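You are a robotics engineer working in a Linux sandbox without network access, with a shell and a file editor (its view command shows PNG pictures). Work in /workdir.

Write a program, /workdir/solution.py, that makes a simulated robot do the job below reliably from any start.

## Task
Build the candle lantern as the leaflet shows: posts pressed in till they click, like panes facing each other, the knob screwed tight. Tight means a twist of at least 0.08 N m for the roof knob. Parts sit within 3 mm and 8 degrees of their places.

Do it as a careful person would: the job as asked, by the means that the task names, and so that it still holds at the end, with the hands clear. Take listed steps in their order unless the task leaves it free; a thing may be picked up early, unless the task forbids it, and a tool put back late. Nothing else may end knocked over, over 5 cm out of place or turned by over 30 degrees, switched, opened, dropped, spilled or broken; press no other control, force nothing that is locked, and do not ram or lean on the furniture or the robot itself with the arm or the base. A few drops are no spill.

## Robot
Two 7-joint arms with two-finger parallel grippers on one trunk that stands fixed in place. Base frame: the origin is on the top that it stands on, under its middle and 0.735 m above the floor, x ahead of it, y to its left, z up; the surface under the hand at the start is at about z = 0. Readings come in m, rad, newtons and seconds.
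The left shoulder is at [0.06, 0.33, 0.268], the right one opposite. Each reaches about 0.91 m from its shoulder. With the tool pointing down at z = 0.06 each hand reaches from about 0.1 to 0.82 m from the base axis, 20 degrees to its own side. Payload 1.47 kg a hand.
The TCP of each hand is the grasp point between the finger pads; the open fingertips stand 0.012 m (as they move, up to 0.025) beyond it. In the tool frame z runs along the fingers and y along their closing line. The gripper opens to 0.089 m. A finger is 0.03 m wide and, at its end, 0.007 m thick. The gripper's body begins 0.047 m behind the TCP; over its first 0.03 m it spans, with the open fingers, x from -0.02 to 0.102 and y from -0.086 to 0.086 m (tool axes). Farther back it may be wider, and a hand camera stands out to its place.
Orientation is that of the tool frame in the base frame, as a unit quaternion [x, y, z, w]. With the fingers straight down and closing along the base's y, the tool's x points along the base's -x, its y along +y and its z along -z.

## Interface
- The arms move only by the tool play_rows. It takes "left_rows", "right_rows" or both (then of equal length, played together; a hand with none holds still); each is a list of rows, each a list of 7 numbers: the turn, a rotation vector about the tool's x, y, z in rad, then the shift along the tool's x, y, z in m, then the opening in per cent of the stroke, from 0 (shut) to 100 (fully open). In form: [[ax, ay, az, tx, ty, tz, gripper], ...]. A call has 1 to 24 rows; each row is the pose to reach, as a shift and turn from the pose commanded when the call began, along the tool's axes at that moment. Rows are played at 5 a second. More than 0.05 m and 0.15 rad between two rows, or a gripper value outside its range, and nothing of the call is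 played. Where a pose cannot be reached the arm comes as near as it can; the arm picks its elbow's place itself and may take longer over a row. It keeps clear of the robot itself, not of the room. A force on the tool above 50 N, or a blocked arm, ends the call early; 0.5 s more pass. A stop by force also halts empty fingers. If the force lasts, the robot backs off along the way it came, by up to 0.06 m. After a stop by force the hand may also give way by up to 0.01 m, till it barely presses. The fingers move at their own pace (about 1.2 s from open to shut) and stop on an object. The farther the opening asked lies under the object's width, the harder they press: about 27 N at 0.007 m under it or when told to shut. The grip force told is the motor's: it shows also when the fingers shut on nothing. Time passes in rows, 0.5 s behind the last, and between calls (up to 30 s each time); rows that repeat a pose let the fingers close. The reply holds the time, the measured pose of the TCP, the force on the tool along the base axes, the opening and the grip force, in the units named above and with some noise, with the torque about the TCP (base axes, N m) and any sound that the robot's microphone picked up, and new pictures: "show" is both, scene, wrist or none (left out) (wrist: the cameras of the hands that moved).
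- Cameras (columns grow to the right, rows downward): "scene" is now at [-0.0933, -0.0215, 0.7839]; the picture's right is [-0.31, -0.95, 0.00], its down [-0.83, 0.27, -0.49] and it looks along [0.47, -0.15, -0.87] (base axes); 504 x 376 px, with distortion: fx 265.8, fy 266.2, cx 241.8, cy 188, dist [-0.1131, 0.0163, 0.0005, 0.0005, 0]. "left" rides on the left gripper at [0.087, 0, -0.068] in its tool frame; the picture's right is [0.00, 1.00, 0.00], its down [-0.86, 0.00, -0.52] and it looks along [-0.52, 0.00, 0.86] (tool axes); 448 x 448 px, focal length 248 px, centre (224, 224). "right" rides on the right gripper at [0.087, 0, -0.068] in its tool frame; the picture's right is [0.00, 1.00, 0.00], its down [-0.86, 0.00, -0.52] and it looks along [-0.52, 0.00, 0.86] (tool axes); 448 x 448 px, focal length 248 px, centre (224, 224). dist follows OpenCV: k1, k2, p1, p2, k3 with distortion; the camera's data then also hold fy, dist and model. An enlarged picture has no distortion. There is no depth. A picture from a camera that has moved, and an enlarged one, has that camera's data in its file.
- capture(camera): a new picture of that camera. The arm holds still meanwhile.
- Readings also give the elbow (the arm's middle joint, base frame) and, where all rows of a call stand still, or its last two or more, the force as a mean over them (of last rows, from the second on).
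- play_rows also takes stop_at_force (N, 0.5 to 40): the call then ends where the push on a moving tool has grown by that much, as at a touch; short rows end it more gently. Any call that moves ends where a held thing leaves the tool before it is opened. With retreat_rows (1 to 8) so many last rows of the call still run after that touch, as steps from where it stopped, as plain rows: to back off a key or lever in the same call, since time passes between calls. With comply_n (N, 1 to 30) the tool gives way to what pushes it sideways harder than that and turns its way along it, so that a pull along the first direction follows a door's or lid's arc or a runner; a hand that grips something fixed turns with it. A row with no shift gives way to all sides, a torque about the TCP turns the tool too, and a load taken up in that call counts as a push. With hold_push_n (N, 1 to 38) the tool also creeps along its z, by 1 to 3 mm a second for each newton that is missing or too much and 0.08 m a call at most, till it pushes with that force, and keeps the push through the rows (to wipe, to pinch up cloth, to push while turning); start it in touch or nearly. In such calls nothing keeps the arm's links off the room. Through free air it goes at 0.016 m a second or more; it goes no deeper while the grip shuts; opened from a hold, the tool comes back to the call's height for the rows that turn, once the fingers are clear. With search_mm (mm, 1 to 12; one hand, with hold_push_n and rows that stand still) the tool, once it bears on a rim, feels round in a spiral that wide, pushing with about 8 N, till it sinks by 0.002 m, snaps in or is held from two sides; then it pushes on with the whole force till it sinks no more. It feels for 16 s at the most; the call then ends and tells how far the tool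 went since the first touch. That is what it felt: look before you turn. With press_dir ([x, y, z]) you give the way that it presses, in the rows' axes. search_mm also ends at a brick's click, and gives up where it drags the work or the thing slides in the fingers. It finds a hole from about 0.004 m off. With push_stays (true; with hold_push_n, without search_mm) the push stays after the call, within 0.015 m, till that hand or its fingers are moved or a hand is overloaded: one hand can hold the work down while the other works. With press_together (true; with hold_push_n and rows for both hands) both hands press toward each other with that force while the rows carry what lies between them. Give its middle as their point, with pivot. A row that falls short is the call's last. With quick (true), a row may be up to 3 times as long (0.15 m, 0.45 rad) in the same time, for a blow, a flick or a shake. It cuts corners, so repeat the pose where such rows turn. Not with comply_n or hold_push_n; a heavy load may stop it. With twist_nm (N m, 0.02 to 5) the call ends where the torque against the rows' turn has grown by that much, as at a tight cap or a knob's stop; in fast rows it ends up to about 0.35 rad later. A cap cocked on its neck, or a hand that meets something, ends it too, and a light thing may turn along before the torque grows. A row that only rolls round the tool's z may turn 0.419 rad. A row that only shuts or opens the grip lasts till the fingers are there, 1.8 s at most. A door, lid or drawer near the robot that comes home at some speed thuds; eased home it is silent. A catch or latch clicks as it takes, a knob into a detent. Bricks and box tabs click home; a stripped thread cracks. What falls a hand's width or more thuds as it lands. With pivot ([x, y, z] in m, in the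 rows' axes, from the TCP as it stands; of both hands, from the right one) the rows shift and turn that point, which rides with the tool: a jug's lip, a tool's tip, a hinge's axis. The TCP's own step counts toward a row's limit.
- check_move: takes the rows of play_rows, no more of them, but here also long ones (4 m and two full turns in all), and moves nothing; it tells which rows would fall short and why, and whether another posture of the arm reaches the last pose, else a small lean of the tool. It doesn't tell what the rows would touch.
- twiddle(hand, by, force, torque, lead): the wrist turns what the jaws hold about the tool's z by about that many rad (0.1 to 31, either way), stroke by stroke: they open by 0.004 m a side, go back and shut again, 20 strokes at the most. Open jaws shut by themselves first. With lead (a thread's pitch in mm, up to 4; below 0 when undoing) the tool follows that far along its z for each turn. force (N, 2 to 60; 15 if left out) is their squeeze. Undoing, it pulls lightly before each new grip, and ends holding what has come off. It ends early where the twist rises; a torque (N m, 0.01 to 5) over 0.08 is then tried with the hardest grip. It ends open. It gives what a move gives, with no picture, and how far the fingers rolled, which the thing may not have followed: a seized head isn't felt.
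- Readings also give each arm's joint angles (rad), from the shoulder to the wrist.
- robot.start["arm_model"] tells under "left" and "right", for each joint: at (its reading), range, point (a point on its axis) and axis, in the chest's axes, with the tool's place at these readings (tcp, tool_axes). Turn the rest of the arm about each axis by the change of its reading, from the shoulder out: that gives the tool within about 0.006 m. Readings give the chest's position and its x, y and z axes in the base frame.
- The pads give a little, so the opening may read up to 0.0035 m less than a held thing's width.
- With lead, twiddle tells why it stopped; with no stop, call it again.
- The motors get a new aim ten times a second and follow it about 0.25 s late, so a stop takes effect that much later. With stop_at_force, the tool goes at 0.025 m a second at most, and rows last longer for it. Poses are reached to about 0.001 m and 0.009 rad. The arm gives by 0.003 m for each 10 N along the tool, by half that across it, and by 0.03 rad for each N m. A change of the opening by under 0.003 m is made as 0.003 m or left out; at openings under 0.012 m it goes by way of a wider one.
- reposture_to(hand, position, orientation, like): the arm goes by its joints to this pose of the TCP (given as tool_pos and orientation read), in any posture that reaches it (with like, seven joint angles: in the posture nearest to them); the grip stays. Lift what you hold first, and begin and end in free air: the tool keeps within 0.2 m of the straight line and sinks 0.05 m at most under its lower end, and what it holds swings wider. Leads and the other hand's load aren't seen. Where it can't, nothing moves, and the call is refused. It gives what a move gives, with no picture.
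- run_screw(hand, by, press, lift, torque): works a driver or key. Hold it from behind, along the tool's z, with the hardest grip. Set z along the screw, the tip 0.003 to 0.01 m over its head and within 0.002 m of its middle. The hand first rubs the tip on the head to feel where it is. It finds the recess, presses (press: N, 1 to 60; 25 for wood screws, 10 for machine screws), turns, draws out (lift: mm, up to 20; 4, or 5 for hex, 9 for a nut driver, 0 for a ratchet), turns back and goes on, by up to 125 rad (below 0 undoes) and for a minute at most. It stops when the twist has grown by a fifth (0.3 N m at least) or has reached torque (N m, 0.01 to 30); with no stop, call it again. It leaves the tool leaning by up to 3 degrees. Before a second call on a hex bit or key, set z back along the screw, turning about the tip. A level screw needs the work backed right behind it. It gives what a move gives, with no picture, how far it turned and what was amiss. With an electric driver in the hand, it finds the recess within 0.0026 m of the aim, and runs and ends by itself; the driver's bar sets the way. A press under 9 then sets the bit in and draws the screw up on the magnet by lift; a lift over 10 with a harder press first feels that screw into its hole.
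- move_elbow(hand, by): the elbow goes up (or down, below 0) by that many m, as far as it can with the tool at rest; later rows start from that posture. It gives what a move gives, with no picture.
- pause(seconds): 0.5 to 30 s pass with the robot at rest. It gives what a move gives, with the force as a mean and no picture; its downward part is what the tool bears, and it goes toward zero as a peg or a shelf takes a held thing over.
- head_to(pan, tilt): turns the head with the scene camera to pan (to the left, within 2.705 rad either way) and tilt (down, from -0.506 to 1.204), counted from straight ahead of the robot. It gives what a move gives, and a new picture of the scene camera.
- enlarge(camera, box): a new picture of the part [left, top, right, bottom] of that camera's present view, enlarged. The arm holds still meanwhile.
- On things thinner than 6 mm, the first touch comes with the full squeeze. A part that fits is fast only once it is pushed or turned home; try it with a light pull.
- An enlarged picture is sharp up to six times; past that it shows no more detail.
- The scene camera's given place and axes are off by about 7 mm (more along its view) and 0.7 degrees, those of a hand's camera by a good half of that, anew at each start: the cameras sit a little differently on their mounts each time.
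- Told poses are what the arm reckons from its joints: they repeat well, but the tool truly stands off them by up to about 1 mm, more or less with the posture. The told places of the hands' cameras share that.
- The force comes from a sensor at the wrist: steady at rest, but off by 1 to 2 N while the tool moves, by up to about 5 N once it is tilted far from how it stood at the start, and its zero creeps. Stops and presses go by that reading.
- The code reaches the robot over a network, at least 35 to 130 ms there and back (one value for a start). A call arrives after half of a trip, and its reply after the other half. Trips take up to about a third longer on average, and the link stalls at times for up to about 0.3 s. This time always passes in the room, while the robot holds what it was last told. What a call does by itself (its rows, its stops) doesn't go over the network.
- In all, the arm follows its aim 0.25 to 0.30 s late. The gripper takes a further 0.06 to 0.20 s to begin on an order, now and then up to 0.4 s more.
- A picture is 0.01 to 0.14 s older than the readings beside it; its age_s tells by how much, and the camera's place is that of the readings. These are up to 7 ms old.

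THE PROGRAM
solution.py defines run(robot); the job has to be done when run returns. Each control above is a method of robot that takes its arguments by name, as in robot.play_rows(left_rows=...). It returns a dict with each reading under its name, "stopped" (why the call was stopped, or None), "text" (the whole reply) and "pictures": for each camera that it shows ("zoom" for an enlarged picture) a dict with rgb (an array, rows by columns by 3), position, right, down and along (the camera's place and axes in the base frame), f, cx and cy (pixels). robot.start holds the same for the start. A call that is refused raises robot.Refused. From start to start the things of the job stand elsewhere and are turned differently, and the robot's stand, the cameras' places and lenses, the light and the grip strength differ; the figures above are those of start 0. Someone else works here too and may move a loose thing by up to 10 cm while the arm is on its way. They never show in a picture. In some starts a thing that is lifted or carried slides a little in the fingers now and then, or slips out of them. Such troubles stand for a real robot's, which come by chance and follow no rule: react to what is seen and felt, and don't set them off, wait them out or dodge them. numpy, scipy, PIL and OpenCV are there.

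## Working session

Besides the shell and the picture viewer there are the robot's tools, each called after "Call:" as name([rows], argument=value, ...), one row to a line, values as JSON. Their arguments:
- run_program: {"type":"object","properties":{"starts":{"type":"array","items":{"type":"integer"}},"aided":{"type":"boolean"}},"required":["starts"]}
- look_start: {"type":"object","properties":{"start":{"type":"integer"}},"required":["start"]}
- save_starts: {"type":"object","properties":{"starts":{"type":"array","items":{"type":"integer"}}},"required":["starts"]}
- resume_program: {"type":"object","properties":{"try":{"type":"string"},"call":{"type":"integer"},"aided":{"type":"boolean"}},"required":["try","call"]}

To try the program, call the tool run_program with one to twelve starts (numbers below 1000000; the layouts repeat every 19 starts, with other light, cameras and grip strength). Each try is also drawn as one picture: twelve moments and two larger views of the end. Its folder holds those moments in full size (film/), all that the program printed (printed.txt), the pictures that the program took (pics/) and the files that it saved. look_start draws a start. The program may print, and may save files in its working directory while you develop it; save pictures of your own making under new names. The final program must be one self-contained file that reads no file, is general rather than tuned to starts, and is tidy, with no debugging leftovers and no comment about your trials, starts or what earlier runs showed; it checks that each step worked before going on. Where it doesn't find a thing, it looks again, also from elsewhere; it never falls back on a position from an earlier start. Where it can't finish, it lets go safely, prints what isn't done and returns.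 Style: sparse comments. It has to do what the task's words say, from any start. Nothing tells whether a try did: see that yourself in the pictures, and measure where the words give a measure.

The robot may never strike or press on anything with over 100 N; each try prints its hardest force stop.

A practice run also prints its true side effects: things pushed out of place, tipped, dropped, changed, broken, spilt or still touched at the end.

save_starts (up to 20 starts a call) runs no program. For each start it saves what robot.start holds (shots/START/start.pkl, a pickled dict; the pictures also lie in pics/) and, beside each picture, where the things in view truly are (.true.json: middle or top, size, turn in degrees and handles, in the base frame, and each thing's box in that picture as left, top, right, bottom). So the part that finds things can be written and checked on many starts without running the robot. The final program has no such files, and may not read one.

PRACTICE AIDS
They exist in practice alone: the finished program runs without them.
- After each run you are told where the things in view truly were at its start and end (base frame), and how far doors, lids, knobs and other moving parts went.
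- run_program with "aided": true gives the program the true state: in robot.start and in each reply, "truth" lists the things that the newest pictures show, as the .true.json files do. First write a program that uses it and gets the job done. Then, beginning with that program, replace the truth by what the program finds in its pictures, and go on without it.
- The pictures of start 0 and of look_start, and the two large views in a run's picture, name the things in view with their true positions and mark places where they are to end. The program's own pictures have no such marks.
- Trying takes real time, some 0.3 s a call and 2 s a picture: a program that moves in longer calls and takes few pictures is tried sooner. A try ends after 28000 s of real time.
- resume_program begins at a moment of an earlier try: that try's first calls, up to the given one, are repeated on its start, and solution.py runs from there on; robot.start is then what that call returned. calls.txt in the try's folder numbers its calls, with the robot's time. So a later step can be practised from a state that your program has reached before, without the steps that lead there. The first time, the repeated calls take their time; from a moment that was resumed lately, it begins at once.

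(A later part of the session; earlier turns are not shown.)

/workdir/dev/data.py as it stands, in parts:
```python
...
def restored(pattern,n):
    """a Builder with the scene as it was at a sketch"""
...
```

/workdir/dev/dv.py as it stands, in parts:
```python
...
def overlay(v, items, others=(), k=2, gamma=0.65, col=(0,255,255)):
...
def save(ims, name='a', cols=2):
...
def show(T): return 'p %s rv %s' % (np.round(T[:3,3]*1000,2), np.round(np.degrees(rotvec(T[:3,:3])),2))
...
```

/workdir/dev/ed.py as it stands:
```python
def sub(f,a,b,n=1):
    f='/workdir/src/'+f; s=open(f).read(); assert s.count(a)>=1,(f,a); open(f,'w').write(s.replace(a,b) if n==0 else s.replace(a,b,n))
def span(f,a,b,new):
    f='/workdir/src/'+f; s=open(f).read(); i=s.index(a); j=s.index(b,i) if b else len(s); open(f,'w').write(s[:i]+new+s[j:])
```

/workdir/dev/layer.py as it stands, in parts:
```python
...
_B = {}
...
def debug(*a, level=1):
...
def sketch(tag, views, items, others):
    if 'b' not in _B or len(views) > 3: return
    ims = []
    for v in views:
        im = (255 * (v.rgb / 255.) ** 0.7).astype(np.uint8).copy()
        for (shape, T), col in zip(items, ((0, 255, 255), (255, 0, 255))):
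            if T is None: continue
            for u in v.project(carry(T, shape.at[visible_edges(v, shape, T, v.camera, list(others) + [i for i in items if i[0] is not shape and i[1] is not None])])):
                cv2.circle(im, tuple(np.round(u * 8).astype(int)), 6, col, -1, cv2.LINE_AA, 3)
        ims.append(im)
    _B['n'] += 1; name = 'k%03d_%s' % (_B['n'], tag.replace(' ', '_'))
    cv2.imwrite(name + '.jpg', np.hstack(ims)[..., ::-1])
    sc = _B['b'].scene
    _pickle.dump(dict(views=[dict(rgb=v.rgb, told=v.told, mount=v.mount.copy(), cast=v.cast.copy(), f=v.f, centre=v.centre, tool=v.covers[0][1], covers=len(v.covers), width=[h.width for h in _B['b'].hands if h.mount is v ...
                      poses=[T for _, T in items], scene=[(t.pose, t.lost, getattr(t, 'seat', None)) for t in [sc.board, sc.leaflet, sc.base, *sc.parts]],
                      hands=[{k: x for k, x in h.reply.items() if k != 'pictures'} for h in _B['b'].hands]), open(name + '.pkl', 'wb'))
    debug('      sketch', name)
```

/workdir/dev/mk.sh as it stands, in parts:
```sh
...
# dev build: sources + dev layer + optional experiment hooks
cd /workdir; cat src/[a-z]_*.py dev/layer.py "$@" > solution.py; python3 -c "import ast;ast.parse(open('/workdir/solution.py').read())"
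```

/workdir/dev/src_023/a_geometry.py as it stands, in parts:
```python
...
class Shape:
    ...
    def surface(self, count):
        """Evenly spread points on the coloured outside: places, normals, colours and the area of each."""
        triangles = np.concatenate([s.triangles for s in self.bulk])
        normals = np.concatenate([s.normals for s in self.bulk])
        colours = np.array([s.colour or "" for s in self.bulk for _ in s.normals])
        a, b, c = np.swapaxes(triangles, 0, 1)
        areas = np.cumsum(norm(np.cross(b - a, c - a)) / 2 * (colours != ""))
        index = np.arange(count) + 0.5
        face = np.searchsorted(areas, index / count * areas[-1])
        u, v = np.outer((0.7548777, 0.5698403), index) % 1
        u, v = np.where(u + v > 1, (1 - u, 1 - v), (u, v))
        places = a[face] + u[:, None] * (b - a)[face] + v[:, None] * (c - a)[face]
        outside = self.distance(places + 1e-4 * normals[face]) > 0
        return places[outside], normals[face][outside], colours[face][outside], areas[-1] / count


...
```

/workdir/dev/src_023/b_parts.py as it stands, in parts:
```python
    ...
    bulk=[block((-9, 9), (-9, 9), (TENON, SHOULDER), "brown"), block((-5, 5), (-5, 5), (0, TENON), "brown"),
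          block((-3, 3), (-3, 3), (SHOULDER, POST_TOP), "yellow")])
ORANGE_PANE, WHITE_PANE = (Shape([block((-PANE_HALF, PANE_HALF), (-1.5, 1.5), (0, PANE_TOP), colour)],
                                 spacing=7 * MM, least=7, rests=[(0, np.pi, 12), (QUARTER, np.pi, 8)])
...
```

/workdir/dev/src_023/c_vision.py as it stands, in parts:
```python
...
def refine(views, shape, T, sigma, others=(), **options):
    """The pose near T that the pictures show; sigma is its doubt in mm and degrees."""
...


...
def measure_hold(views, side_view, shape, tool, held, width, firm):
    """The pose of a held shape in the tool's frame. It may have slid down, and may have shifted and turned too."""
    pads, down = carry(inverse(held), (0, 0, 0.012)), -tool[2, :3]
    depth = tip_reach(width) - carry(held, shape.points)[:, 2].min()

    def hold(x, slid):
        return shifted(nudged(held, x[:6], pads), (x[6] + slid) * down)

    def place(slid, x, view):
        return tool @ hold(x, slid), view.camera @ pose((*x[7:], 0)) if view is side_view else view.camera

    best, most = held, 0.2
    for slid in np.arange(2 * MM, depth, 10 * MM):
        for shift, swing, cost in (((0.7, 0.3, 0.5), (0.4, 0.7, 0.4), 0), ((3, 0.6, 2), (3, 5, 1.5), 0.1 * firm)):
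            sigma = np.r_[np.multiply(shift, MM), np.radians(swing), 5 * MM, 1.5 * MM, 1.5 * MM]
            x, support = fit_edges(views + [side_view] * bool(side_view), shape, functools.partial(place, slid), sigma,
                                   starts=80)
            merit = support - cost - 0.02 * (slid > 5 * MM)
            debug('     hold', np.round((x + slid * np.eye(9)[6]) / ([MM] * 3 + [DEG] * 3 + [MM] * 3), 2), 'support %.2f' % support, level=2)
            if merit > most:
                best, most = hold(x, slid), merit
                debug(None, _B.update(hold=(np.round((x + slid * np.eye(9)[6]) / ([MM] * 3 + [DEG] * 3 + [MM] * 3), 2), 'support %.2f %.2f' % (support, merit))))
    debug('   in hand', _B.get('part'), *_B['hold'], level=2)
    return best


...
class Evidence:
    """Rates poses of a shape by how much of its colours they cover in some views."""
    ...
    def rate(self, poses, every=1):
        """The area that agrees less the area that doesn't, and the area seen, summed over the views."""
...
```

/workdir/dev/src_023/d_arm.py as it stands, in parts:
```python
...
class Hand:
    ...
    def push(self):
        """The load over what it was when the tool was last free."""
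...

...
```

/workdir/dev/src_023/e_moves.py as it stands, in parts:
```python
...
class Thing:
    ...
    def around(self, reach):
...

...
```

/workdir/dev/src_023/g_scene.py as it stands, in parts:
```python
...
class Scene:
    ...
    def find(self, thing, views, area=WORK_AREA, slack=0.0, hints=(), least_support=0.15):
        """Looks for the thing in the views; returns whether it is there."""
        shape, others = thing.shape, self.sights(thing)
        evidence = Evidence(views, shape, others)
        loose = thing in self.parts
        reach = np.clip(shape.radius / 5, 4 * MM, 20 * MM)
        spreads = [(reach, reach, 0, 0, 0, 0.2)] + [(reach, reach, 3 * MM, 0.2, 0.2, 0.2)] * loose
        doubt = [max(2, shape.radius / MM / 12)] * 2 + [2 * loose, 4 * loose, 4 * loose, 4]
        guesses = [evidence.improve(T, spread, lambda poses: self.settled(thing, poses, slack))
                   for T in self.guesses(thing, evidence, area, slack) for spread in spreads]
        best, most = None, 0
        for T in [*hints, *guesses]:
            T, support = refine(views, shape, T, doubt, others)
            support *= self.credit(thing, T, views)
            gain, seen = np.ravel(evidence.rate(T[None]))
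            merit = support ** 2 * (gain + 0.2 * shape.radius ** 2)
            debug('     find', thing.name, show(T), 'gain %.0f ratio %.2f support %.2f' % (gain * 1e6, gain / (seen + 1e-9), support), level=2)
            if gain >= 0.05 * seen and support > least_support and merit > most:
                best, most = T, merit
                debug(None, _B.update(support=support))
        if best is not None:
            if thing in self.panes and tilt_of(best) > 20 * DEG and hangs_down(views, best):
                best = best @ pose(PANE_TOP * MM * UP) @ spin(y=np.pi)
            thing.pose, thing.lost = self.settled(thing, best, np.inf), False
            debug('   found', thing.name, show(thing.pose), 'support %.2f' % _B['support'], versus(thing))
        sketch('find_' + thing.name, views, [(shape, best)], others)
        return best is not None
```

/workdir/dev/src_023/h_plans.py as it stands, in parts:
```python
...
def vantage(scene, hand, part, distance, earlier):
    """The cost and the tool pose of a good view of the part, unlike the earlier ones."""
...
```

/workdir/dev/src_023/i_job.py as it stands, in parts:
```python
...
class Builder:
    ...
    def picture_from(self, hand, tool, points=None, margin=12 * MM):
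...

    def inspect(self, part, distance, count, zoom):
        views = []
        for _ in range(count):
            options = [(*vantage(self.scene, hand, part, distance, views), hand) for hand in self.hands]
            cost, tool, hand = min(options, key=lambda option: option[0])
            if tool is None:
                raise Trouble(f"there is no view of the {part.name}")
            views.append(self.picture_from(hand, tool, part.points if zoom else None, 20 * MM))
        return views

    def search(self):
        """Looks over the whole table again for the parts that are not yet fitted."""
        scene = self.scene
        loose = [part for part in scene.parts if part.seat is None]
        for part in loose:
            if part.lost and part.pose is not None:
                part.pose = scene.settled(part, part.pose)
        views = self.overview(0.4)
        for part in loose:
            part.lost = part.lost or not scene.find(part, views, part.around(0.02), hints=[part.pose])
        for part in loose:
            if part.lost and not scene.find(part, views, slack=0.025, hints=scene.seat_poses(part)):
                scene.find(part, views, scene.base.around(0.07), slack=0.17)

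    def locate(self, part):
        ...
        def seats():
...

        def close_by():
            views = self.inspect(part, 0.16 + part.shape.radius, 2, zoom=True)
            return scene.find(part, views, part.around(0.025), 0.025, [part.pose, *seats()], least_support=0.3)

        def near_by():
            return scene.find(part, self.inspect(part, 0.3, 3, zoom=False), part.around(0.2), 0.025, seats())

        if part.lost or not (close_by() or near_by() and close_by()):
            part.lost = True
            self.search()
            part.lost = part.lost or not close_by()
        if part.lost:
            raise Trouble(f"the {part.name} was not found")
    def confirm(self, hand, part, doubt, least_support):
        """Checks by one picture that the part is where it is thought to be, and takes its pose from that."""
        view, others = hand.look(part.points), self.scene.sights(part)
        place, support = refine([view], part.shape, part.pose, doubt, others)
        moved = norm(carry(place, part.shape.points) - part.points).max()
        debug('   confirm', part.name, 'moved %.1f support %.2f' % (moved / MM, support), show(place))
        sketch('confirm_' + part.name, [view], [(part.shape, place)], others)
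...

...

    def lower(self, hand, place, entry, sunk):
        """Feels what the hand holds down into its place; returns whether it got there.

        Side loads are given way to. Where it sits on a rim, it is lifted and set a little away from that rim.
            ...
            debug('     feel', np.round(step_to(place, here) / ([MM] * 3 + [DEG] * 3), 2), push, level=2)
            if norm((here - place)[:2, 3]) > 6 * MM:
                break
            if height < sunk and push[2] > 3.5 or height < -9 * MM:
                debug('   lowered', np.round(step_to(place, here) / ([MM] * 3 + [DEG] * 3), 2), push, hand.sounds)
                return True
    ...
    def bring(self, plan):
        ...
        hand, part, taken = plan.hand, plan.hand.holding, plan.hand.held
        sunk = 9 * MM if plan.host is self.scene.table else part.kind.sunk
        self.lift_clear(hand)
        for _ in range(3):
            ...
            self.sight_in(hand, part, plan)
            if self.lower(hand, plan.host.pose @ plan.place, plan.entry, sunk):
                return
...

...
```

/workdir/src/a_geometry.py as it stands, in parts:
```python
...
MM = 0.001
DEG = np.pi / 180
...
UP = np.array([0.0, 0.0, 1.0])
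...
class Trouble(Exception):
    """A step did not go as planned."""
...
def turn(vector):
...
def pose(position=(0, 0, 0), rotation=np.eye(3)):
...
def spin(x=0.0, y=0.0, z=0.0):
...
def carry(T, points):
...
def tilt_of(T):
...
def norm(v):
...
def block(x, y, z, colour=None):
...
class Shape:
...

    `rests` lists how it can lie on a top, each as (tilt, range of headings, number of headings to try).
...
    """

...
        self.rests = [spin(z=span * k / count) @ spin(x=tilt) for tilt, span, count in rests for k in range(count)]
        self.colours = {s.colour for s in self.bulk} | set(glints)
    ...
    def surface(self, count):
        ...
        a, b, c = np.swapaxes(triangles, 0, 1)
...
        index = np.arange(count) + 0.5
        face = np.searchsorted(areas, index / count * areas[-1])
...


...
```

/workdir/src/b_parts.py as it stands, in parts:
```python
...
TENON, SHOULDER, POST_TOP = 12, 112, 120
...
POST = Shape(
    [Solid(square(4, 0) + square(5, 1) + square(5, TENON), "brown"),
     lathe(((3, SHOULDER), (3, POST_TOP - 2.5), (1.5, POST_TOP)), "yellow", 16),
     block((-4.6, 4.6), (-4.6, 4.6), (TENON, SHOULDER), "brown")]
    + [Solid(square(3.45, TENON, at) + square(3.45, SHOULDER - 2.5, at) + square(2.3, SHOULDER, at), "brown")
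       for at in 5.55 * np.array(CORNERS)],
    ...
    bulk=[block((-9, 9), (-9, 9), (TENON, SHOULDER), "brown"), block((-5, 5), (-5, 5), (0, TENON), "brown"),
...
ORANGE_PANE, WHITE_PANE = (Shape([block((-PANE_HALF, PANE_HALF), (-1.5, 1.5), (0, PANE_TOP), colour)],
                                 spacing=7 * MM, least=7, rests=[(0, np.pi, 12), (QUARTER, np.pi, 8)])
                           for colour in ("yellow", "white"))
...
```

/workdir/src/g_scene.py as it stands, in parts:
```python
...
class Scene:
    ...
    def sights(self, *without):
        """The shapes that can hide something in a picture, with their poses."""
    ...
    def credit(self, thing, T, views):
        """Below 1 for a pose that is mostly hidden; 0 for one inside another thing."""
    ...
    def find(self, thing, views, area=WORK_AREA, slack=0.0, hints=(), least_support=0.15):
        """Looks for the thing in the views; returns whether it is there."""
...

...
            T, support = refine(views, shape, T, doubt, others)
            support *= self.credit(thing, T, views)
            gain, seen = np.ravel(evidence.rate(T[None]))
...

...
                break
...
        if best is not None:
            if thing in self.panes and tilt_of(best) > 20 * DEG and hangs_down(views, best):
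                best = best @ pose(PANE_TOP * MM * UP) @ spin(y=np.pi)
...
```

View /workdir/v/a.png

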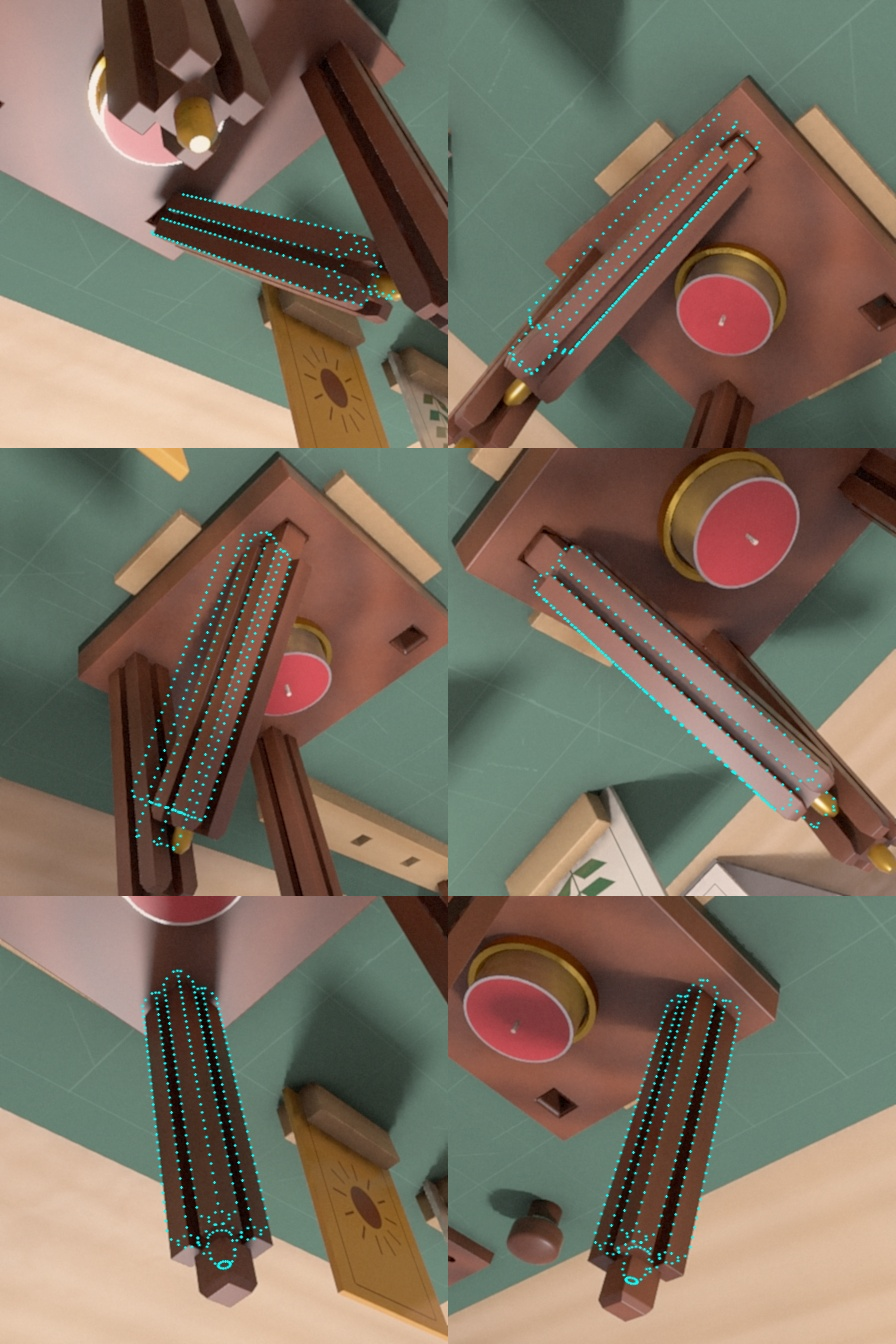

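```bash
cd /workdir && diff -r src dev/src_023 && python3 - <<'E'
import sys; sys.path.insert(0,'dev')
from ed import *
sub('a_geometry.py','''    Edges are sampled at `spacing`, and short ones `least` times.
    """

    def __init__(self, solids, markings=(), spacing=2 * MM, least=1, bulk=None, rests=(), glints=()):
        self.solids, self.bulk = solids, bulk or solids
''','''    Edges are sampled at `spacing`, and short ones `least` times. After one of the moves in `twins` it looks
    almost as before; the small patch of the `telltale` colour then shows the difference.
    """

    def __init__(self, solids, markings=(), spacing=2 * MM, least=1, bulk=None, rests=(), glints=(), twins=(),
                 telltale=None):
        self.solids, self.bulk, self.twins, self.telltale = solids, bulk or solids, twins, telltale
''')
sub('a_geometry.py','''        areas = np.cumsum(norm(np.cross(b - a, c - a)) / 2 * (colours != ""))
''','''        areas = np.cumsum(norm(np.cross(b - a, c - a)) / 2 * np.where(colours == self.telltale, 8, colours != ""))
''')
sub('b_parts.py','''          block((-3, 3), (-3, 3), (SHOULDER, POST_TOP), "yellow")])
''','''          block((-2.5, 2.5), (-2.5, 2.5), (SHOULDER, POST_TOP), "yellow")], telltale="yellow",
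    twins=[pose(UP * (TENON + SHOULDER) * MM) @ spin(x=np.pi), spin(z=30 * DEG), spin(z=-30 * DEG),
           pose(UP * 10 * MM), pose(UP * -10 * MM)])
''')
span('g_scene.py','        best, most = None, 0\n','        if best is not None:\n','''
        def judged(T):
            T, support = refine(views, shape, T, doubt, others)
            support *= self.credit(thing, T, views)
            gain, seen = np.ravel(evidence.rate(T[None]))
            debug('     find', thing.name, show(T), 'gain %.0f ratio %.2f support %.2f' % (gain * 1e6, gain / (seen + 1e-9), support), _B.setdefault('supports', {}).update({T.tobytes(): support}) or '', level=2)
            return support ** 2 * (gain + 0.2 * shape.radius ** 2) * (gain >= 0.05 * seen and support > least_support), T

        best, most, rivals = None, 0, [*hints, *guesses]
        while rivals:
            merit, T = max(map(judged, rivals), key=lambda option: option[0])
            if merit <= 1.02 * most:
                break
            best, most, rivals = T, merit, [T @ twin for twin in shape.twins]
            debug(None, _B.update(support=_B['supports'][T.tobytes()]))
''')
E
sed -n '/def find/,$p' src/g_scene.py; cd dev; cat > t34.py <<'E'
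from data import *
from dv import _B
import sys
ims=[]
for k in ('k001','k005','k006','k007','k008','k012','k014','k016','k021','k023'):
    b,V,d=restored('023_start60/'+k,60); sc=b.scene
    post=[p for p in sc.posts if p.seat is None][0]; old=d['poses'][0]
    t=time.time(); post.pose=old
    ok=sc.find(post,V,post.around(0.025),0.025,[old],least_support=0.3)
    print(k,ok,show(post.pose),'tilt %.0f'%np.degrees(tilt_of(post.pose)),'middle',(post.middle*1000).round(1),round(_B['support'],2),'t %.1f'%(time.time()-t))
    if k in('k001','k006','k008','k012'): ims+=[overlay(v,[(POST,post.pose)],sc.sights(post),k=1) for v in V]
save(ims,cols=4)
E
python3 t34.py | grep -v "found\|  find"
```

```text
    def find(self, thing, views, area=WORK_AREA, slack=0.0, hints=(), least_support=0.15):
        """Looks for the thing in the views; returns whether it is there."""
        shape, others = thing.shape, self.sights(thing)
        evidence = Evidence(views, shape, others)
        loose = thing in self.parts
        reach = np.clip(shape.radius / 5, 4 * MM, 20 * MM)
        spreads = [(reach, reach, 0, 0, 0, 0.2)] + [(reach, reach, 3 * MM, 0.2, 0.2, 0.2)] * loose
        doubt = [max(2, shape.radius / MM / 12)] * 2 + [2 * loose, 4 * loose, 4 * loose, 4]
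        guesses = [evidence.improve(T, spread, lambda poses: self.settled(thing, poses, slack))
                   for T in self.guesses(thing, evidence, area, slack) for spread in spreads]

        def judged(T):
            T, support = refine(views, shape, T, doubt, others)
            support *= self.credit(thing, T, views)
            gain, seen = np.ravel(evidence.rate(T[None]))
            debug('     find', thing.name, show(T), 'gain %.0f ratio %.2f support %.2f' % (gain * 1e6, gain / (seen + 1e-9), support), _B.setdefault('supports', {}).update({T.tobytes(): support}) or '', level=2)
            return support ** 2 * (gain + 0.2 * shape.radius ** 2) * (gain >= 0.05 * seen and support > least_support), T

        best, most, rivals = None, 0, [*hints, *guesses]
        while rivals:
            merit, T = max(map(judged, rivals), key=lambda option: option[0])
            if merit <= 1.02 * most:
                break
            best, most, rivals = T, merit, [T @ twin for twin in shape.twins]
            debug(None, _B.update(support=_B['supports'][T.tobytes()]))
        if best is not None:
            if thing in self.panes and tilt_of(best) > 20 * DEG and hangs_down(views, best):
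                best = best @ pose(PANE_TOP * MM * UP) @ spin(y=np.pi)
            thing.pose, thing.lost = self.settled(thing, best, np.inf), False
            debug('   found', thing.name, show(thing.pose), 'support %.2f' % _B['support'], versus(thing))
        sketch('find_' + thing.name, views, [(shape, best)], others)
        return best is not None


k001 True p [344.9   38.37  35.05] rv [65.87 91.65 82.87] tilt 98 middle [399.6  61.3  26.2] 0.7 t 0.7
k005 False p [543.58 -17.3   81.1 ] rv [101.44 -62.11 -28.95] tilt 117 middle [499.8 -48.2  54.1] 0.7 t 0.7
k006 True p [500.06   1.07 114.88] rv [113.33 -91.28  33.59] tilt 140 middle [500.4 -37.5  68.9] 0.58 t 1.5
k007 True p [502.93 -75.21  26.23] rv [-39.81  -0.11   0.7 ] tilt 40 middle [502.6 -36.8  72.3] 0.59 t 1.3
k008 True p [506.88 -69.64  21.84] rv [-39.62  -5.56 -14.3 ] tilt 40 middle [506.5 -31.2  67.9] 0.52 t 1.7
k012 True p [497.4  -73.95 145.42] rv [-179.94   -3.03   -3.58] tilt 178 middle [499.8 -73.9  85.5] 0.66 t 1.1
k014 True p [497.45 -73.67 145.27] rv [179.83   3.07   3.86] tilt 178 middle [500.  -73.7  85.3] 0.82 t 1.5
k016 True p [497.34 -73.56 145.33] rv [179.87   2.34   3.81] tilt 178 middle [499.9 -73.6  85.4] 0.71 t 1.5
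k021 True p [497.64 -70.47 145.42] rv [-179.8    -0.82   -3.84] tilt 178 middle [500.2 -70.3  85.5] 0.7 t 1.3
k023 True p [496.31 -71.87 145.5 ] rv [-179.76   -0.04   -3.8 ] tilt 178 middle [498.8 -71.7  85.6] 0.67 t 1.3
```

```bash
cd /workdir && python3 - <<'E'
import sys; sys.path.insert(0,'dev')
from ed import *
span('b_parts.py','    twins=[pose(UP * (TENON','ORANGE_PANE, WHITE_PANE','''    twins=[end @ move for end in (pose(), pose(UP * (TENON + SHOULDER) * MM) @ spin(x=np.pi))
           for move in (pose(), spin(z=30 * DEG), spin(z=-30 * DEG), *pose(np.r_[np.eye(3), -np.eye(3)] * 8 * MM))])
''')
E
cd dev; python3 t34.py | grep -v "found\|  find"; cat > t35.py <<'E'
from data import *
from dv import _B
import sys
# regression: upright posts in ordinary runs must stay as they were
for f in sorted(glob.glob('/workdir/runs/02[01]_start*/k*_find_post.pkl'))[::3]+sorted(glob.glob('/workdir/runs/016_start31/k*_find_post.pkl')):
    run,k=f.split('/')[-2],f.split('/')[-1][:4]; b,V,d=restored(run+'/'+k,int(run.split('start')[1])); sc=b.scene
    post=[p for p in sc.posts if p.seat is None][0]; old=d['poses'][0]
    if old is None: continue
    t=time.time(); ok=sc.find(post,V,post.around(0.025),0.025,[post.pose],least_support=0.3)
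    print(run,k,ok,'moved %.1f'%(1000*norm(post.middle-carry(old,POST.middle))),'tilt %.0f was %.0f'%(np.degrees(tilt_of(post.pose)),np.degrees(tilt_of(old))),round(_B['support'],2),'t %.1f'%(time.time()-t))
E
python3 t35.py | grep -v "found\|  find"
```

```text
k001 True p [344.9   38.37  35.03] rv [65.78 91.68 82.8 ] tilt 98 middle [399.6  61.3  26.2] 0.7 t 1.5
k005 False p [543.58 -17.3   81.1 ] rv [101.44 -62.11 -28.95] tilt 117 middle [499.8 -48.2  54.1] 0.7 t 0.6
k006 True p [500.08   6.48 121.39] rv [113.31 -91.32  33.52] tilt 140 middle [500.4 -32.1  75.4] 0.62 t 5.4
k007 True p [502.93 -75.2   26.25] rv [-39.81  -0.11   0.69] tilt 40 middle [502.6 -36.8  72.3] 0.59 t 3.2
k008 True p [506.88 -69.65  21.84] rv [-39.63  -5.56 -14.31] tilt 40 middle [506.5 -31.2  67.9] 0.52 t 3.4
k012 True p [497.4  -73.96 145.42] rv [-179.93   -3.03   -3.58] tilt 178 middle [499.8 -73.9  85.5] 0.66 t 3.4
k014 True p [497.46 -73.66 145.27] rv [179.83   3.06   3.87] tilt 178 middle [500.  -73.7  85.3] 0.82 t 3.8
k016 True p [497.34 -73.56 145.33] rv [179.87   2.34   3.81] tilt 178 middle [499.9 -73.6  85.4] 0.71 t 3.9
k021 True p [497.64 -70.47 145.42] rv [-179.8    -0.83   -3.84] tilt 178 middle [500.2 -70.3  85.5] 0.7 t 3.8
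k023 True p [496.31 -71.87 145.5 ] rv [-179.76   -0.04   -3.8 ] tilt 178 middle [498.8 -71.7  85.6] 0.67 t 3.8
020_start40 k005 True moved 0.0 tilt 0 was 0 0.73 t 2.3
020_start40 k015 True moved 0.0 tilt 0 was 0 0.71 t 2.2
020_start41 k009 True moved 0.0 tilt 0 was 0 0.76 t 2.8
020_start42 k008 True moved 0.0 tilt 0 was 0 0.68 t 2.7
020_start42 k020 True moved 0.0 tilt 0 was 0 0.78 t 2.2
020_start43 k013 True moved 0.0 tilt 0 was 0 0.72 t 2.3
020_start44 k009 True moved 0.0 tilt 0 was 0 0.71 t 2.8
020_start45 k005 True moved 0.0 tilt 0 was 0 0.67 t 2.3
020_start45 k017 True moved 0.0 tilt 0 was 0 0.67 t 2.4
020_start47 k013 True moved 0.0 tilt 0 was 0 0.71 t 2.4
020_start48 k012 True moved 0.0 tilt 0 was 0 0.7 t 2.9
020_start49 k005 True moved 0.0 tilt 0 was 0 0.71 t 2.5
020_start49 k017 True moved 0.0 tilt 0 was 0 0.7 t 2.5
020_start50 k013 True moved 0.0 tilt 0 was 0 0.74 t 2.5
020_start51 k009 True moved 0.0 tilt 0 was 0 0.72 t 3.0
020_start53 k005 True moved 0.0 tilt 0 was 0 0.71 t 2.4
020_start53 k017 True moved 0.0 tilt 0 was 0 0.72 t 2.5
021_start55 k013 True moved 0.0 tilt 0 was 0 0.63 t 2.9
021_start58 k009 True moved 0.0 tilt 0 was 0 0.76 t 2.5
021_start59 k009 True moved 0.0 tilt 0 was 0 0.73 t 2.5
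021_start59 k021 True moved 0.0 tilt 0 was 0 0.71 t 2.3
021_start60 k013 True moved 0.0 tilt 0 was 0 0.63 t 2.5
021_start61 k013 True moved 0.0 tilt 0 was 0 0.74 t 2.9
021_start62 k009 True moved 0.0 tilt 0 was 0 0.6 t 3.1
021_start63 k005 True moved 0.0 tilt 0 was 0 0.71 t 3.1
021_start63 k017 True moved 0.0 tilt 0 was 0 0.73 t 2.6
021_start64 k013 True moved 0.0 tilt 0 was 0 0.73 t 2.5
021_start66 k009 True moved 0.0 tilt 0 was 0 0.7 t 3.1
021_start68 k005 True moved 0.0 tilt 0 was 0 0.64 t 2.6
021_start68 k017 True moved 0.0 tilt 0 was 0 0.68 t 2.7
021_start71 k013 True moved 0.0 tilt 0 was 0 0.66 t 2.6
021_start74 k009 True moved 0.0 tilt 0 was 0 0.68 t 3.1
016_start31 k005 True moved 0.0 tilt 0 was 0 0.72 t 2.6
016_start31 k007 True moved 0.2 tilt 90 was 90 0.77 t 2.7
016_start31 k010 True moved 0.0 tilt 0 was 0 0.73 t 2.9
016_start31 k013 True moved 0.0 tilt 0 was 0 0.71 t 3.2
016_start31 k017 True moved 0.0 tilt 0 was 0 0.73 t 2.6
016_start31 k021 True moved 0.0 tilt 0 was 0 0.73 t 2.5
```

View /workdir/v/a.png

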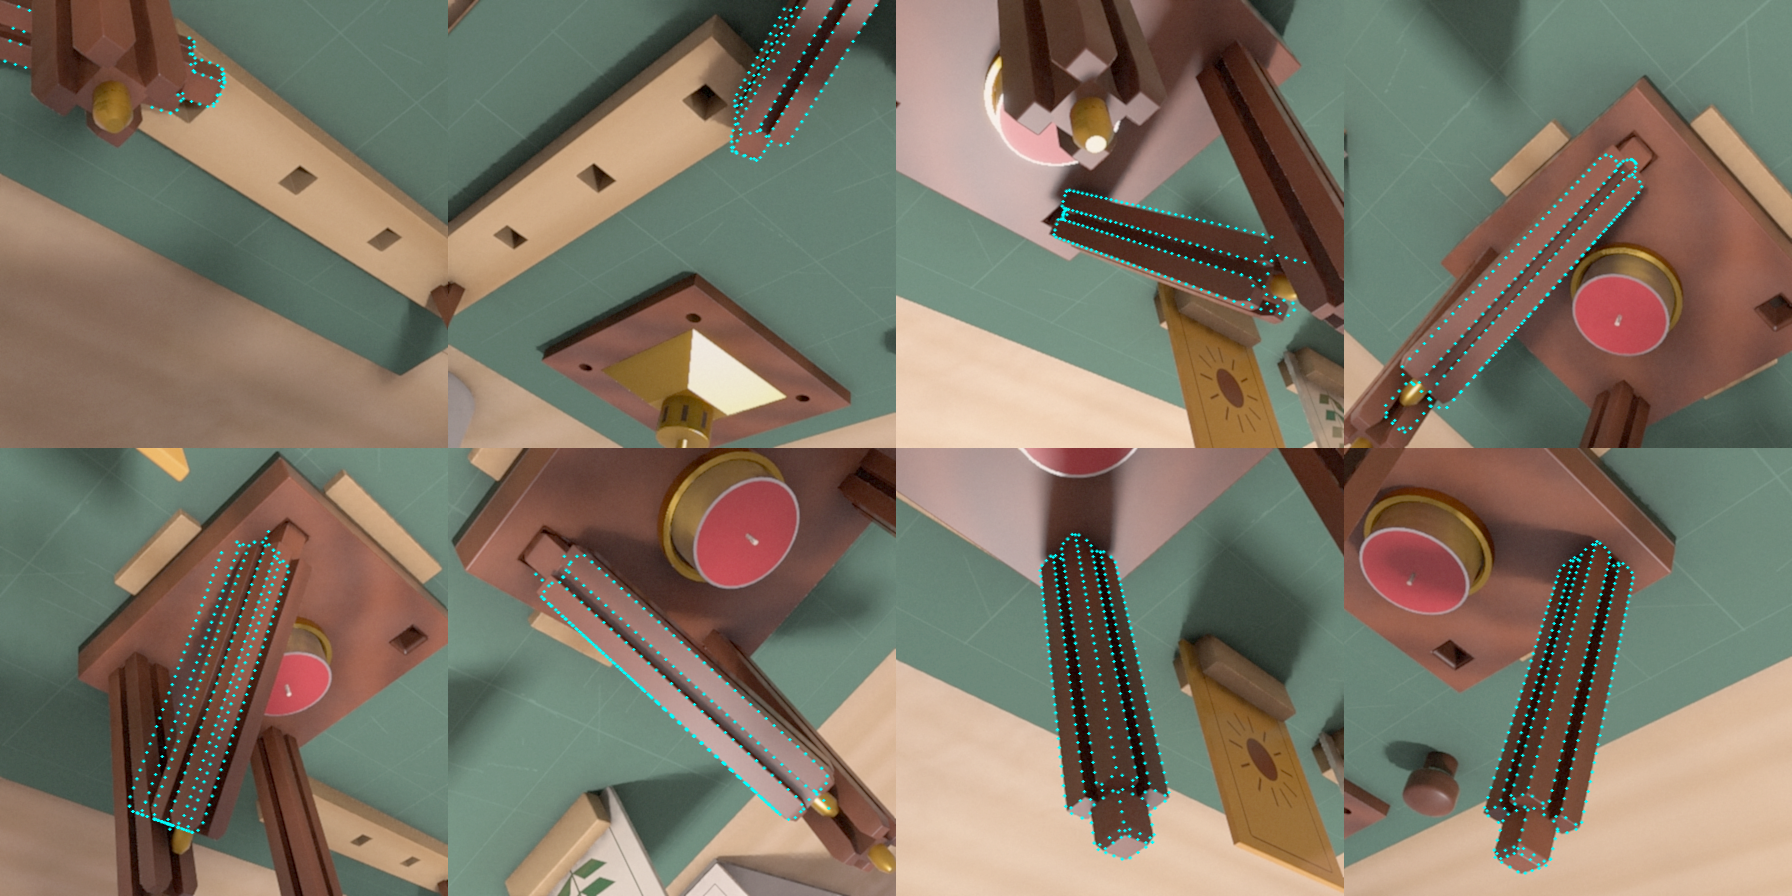

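```bash
cd /workdir/dev && cat > t36.py <<'E'
from data import *
T0=pose(np.array([502.93,-75.2,26.25])*MM,turn(np.radians([-39.81,-0.11,0.69])))
ims=[]
for k in ('k005','k006','k007','k008'):
    b,V,d=restored('023_start60/'+k,60); sc=b.scene
    post=[p for p in sc.posts if p.seat is None][0]; others=sc.sights(post); ev=Evidence(V,POST,others)
    for name,T in (('true',T0),('old',d['poses'][0])):
        T,s=refine(V,POST,T,[1,1,1,1,1,1],others); g,seen=np.ravel(ev.rate(T[None]))
        print(k,name,show(T),'support %.2f credit %.2f gain %.0f seen %.0f'%(s,sc.credit(post,T,V),g*1e6,seen*1e6), 0.2*POST.radius**2*1e6)
        if name=='true' and k!='k005': ims+=[overlay(v,[(POST,T)],others,k=1) for v in V]
save(ims,cols=4)
E
python3 t36.py
```

```text
k005 true p [502.88 -75.35  25.75] rv [-39.98  -0.15   0.27] support 0.33 credit 1.00 gain 1062 seen 1308 730.0000000000001
k005 old p [543.65 -17.29  81.41] rv [101.46 -62.26 -29.  ] support 0.17 credit 1.00 gain 951 seen 1209 730.0000000000001
k006 true p [502.9  -75.32  26.4 ] rv [-40.06  -0.31   0.13] support 0.58 credit 1.00 gain 1001 seen 1163 730.0000000000001
k006 old p [507.2   -3.35 107.88] rv [112.02 -93.15  34.34] support 0.55 credit 1.00 gain 777 seen 927 730.0000000000001
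k007 true p [502.93 -75.2   26.25] rv [-39.81  -0.11   0.69] support 0.59 credit 1.00 gain 724 seen 756 730.0000000000001
k007 old p [506.27   0.57 112.73] rv [138.16 -25.97   9.88] support 0.38 credit 1.00 gain 361 seen 631 730.0000000000001
k008 true p [502.88 -75.24  26.31] rv [-39.8   -0.14   0.74] support 0.63 credit 1.00 gain 706 seen 758 730.0000000000001
k008 old p [506.14   6.97 113.55] rv [139.2  -18.26   7.12] support 0.48 credit 1.00 gain 490 seen 583 730.0000000000001
```

View /workdir/v/a.png

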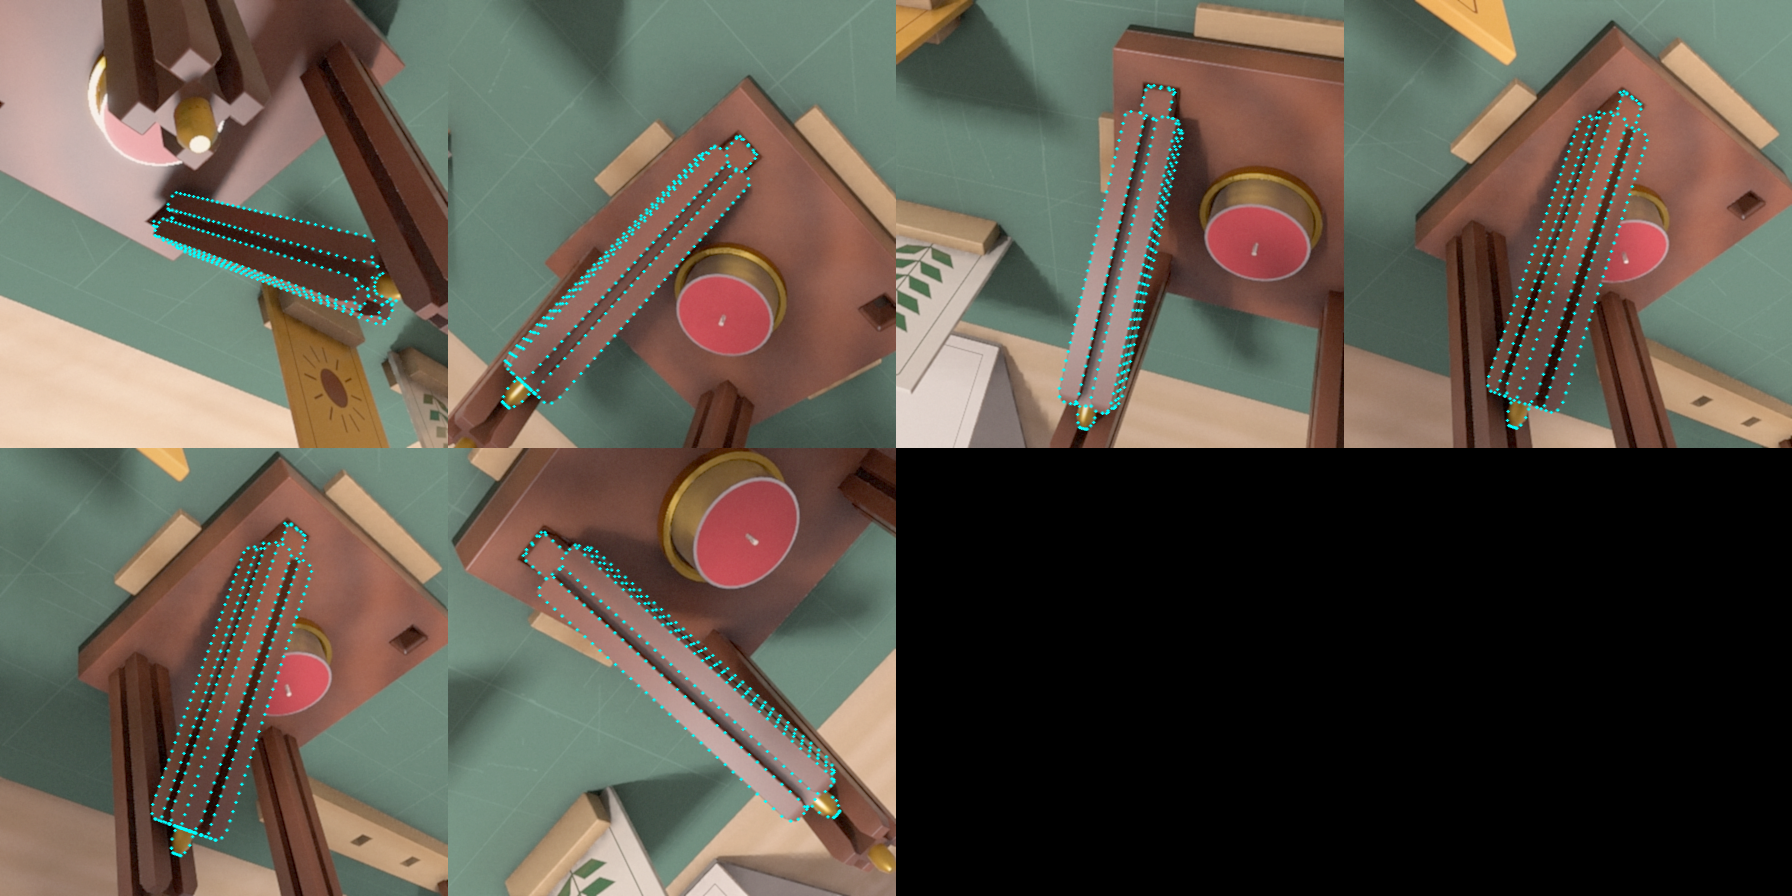

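```bash
cd /workdir && python3 - <<'E'
import sys; sys.path.insert(0,'dev')
from ed import *
span('i_job.py','    def inspect(self','    def search','''    def inspect(self, part, distance, count, zoom, earlier=()):
        """The earlier views of the part and so many more from other sides."""
        views = list(earlier)
        for _ in range(count):
            options = [(*vantage(self.scene, hand, part, distance, views), hand) for hand in self.hands]
            cost, tool, hand = min(options, key=lambda option: option[0])
            if tool is None:
                raise Trouble(f"there is no view of the {part.name}")
            views.append(self.picture_from(hand, tool, part.points if zoom else None, 20 * MM))
        return views

''')
span('i_job.py','        def close_by():','        def near_by','''        def close_by():
            views = []
            for _ in range(3):
                middle, axis = part.middle, part.pose[:3, 2]
                views = self.inspect(part, 0.16 + part.shape.radius, 2, zoom=True, earlier=views[-2:])
                if not scene.find(part, views, part.around(0.025), 0.025, [part.pose, *seats()], least_support=0.3):
                    return False
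                if norm(part.middle - middle) < 8 * MM and part.pose[:3, 2] @ axis > 0.95:
                    break
            return True

''')
sub('i_job.py','''    def lower(self, hand, place, entry, sunk):
        """Feels what the hand holds down into its place; returns whether it got there.
''','''    def lower(self, hand, place, entry, sunk, lowest):
        """Feels what the hand holds down into its place; returns whether it came to rest between `sunk` and `lowest`.
''')
sub('i_job.py','''            if norm((here - place)[:2, 3]) > 6 * MM:
                break
            if height < sunk and push[2] > 3.5 or height < -9 * MM:
''','''            if norm((here - place)[:2, 3]) > 6 * MM or height < lowest:
                break
            if height < sunk and push[2] > 3.5:
''')
sub('i_job.py','''        sunk = 9 * MM if plan.host is self.scene.table else part.kind.sunk
''','''        sunk, lowest = (9 * MM, -40 * MM) if plan.host is self.scene.table else (part.kind.sunk, -10 * MM)
''')
sub('i_job.py','plan.entry, sunk):','plan.entry, sunk, lowest):')
sub('c_vision.py','for slid in np.arange(2 * MM, depth, 10 * MM):','for slid in np.arange(2 * MM if firm else -18 * MM, depth, 10 * MM):')
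sub('c_vision.py','0.02 * (slid > 5 * MM)','0.02 * (abs(slid) > 5 * MM)')
sub('g_scene.py','''            return support ** 2 * (gain + 0.2 * shape.radius ** 2) * (gain >= 0.05 * seen and support > least_support), T
''','''            borne_out = gain >= 0.05 * seen and support > least_support
            return borne_out * support ** 2 * (gain + 0.2 * shape.radius ** 2), T
''')
s=open('dev/layer.py').read(); open('dev/layer.py','w').write(s.replace("len(views) > 3","len(views) > 4"))
E
grep -a lowered runs/0{13,14,15,16,17,19,20,21}*/log.txt | sed -e 's/  */ /g' | python3 -c "
import sys,re
import numpy as np
n=0
for l in sys.stdin:
    m=re.search(r'lowered \[(.*?)\] \[(.*?)\]',l); x=np.array(m[1].split(),float); n+=1
    if x[2]<-4: print(l.strip()[:170])
print(n)"; dev/mk.sh dev/hook_resume.py
```

```text
658
```

Call:
resume_program(try="021_start60", call=185, aided=true)

```text
start 60: the program ran to its end; ended at 1086 s after 393 calls; force stops 0; side effects: none; picture: runs/024_start60/film.png
truly, at the start (base frame, m): red candle middle [0.229, 0.196, 0.009], turned -53.0 degrees; orange lantern pane middle [0.62, -0.092, 0.059], turned 0.0 degrees; orange lantern pane middle [0.735, 0.038, 0.059], turned 0.0 degrees; white lantern pane middle [0.735, -0.092, 0.059], turned 0.0 degrees; white lantern pane middle [0.62, 0.038, 0.059], turned 0.0 degrees; lantern roof middle [0.2, -0.08, 0.035], turned 0.0 degrees; lantern post middle [0.16, 0.055, 0.071], turned 0.0 degrees; lantern post middle [0.22, 0.055, 0.071], turned 0.0 degrees; lantern post middle [0.28, 0.055, 0.071], turned 0.0 degrees; lantern post middle [0.34, 0.055, 0.071], turned 0.0 degrees; roof knob middle [0.325, -0.13, 0.025], turned 0.0 degrees; lantern base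 middle [0.46, -0.03, 0.022], turned 0.0 degrees; green work board middle [0.46, -0.02, 0.014], turned 0.0 degrees
truly, at the end (base frame, m): red candle middle [0.46, -0.03, 0.038], turned -83.0 degrees; orange lantern pane middle [0.46, 0.011, 0.079], turned 0.0 degrees; orange lantern pane middle [0.46, -0.072, 0.079], turned 0.0 degrees; white lantern pane middle [0.418, -0.03, 0.079], turned 90.0 degrees; white lantern pane middle [0.502, -0.03, 0.079], turned -90.0 degrees; lantern roof middle [0.46, -0.03, 0.155], turned 1.0 degrees; lantern post middle [0.418, -0.072, 0.077], turned -90.0 degrees; lantern post middle [0.418, 0.012, 0.077], turned 0.0 degrees; lantern post middle [0.502, 0.011, 0.077], turned 0.0 degrees; lantern post middle [0.502, -0.073, 0.077], turned -90.0 degrees; roof knob middle [0.46, -0.03, 0.187], turned 9.0 degrees
The lantern is built.
```

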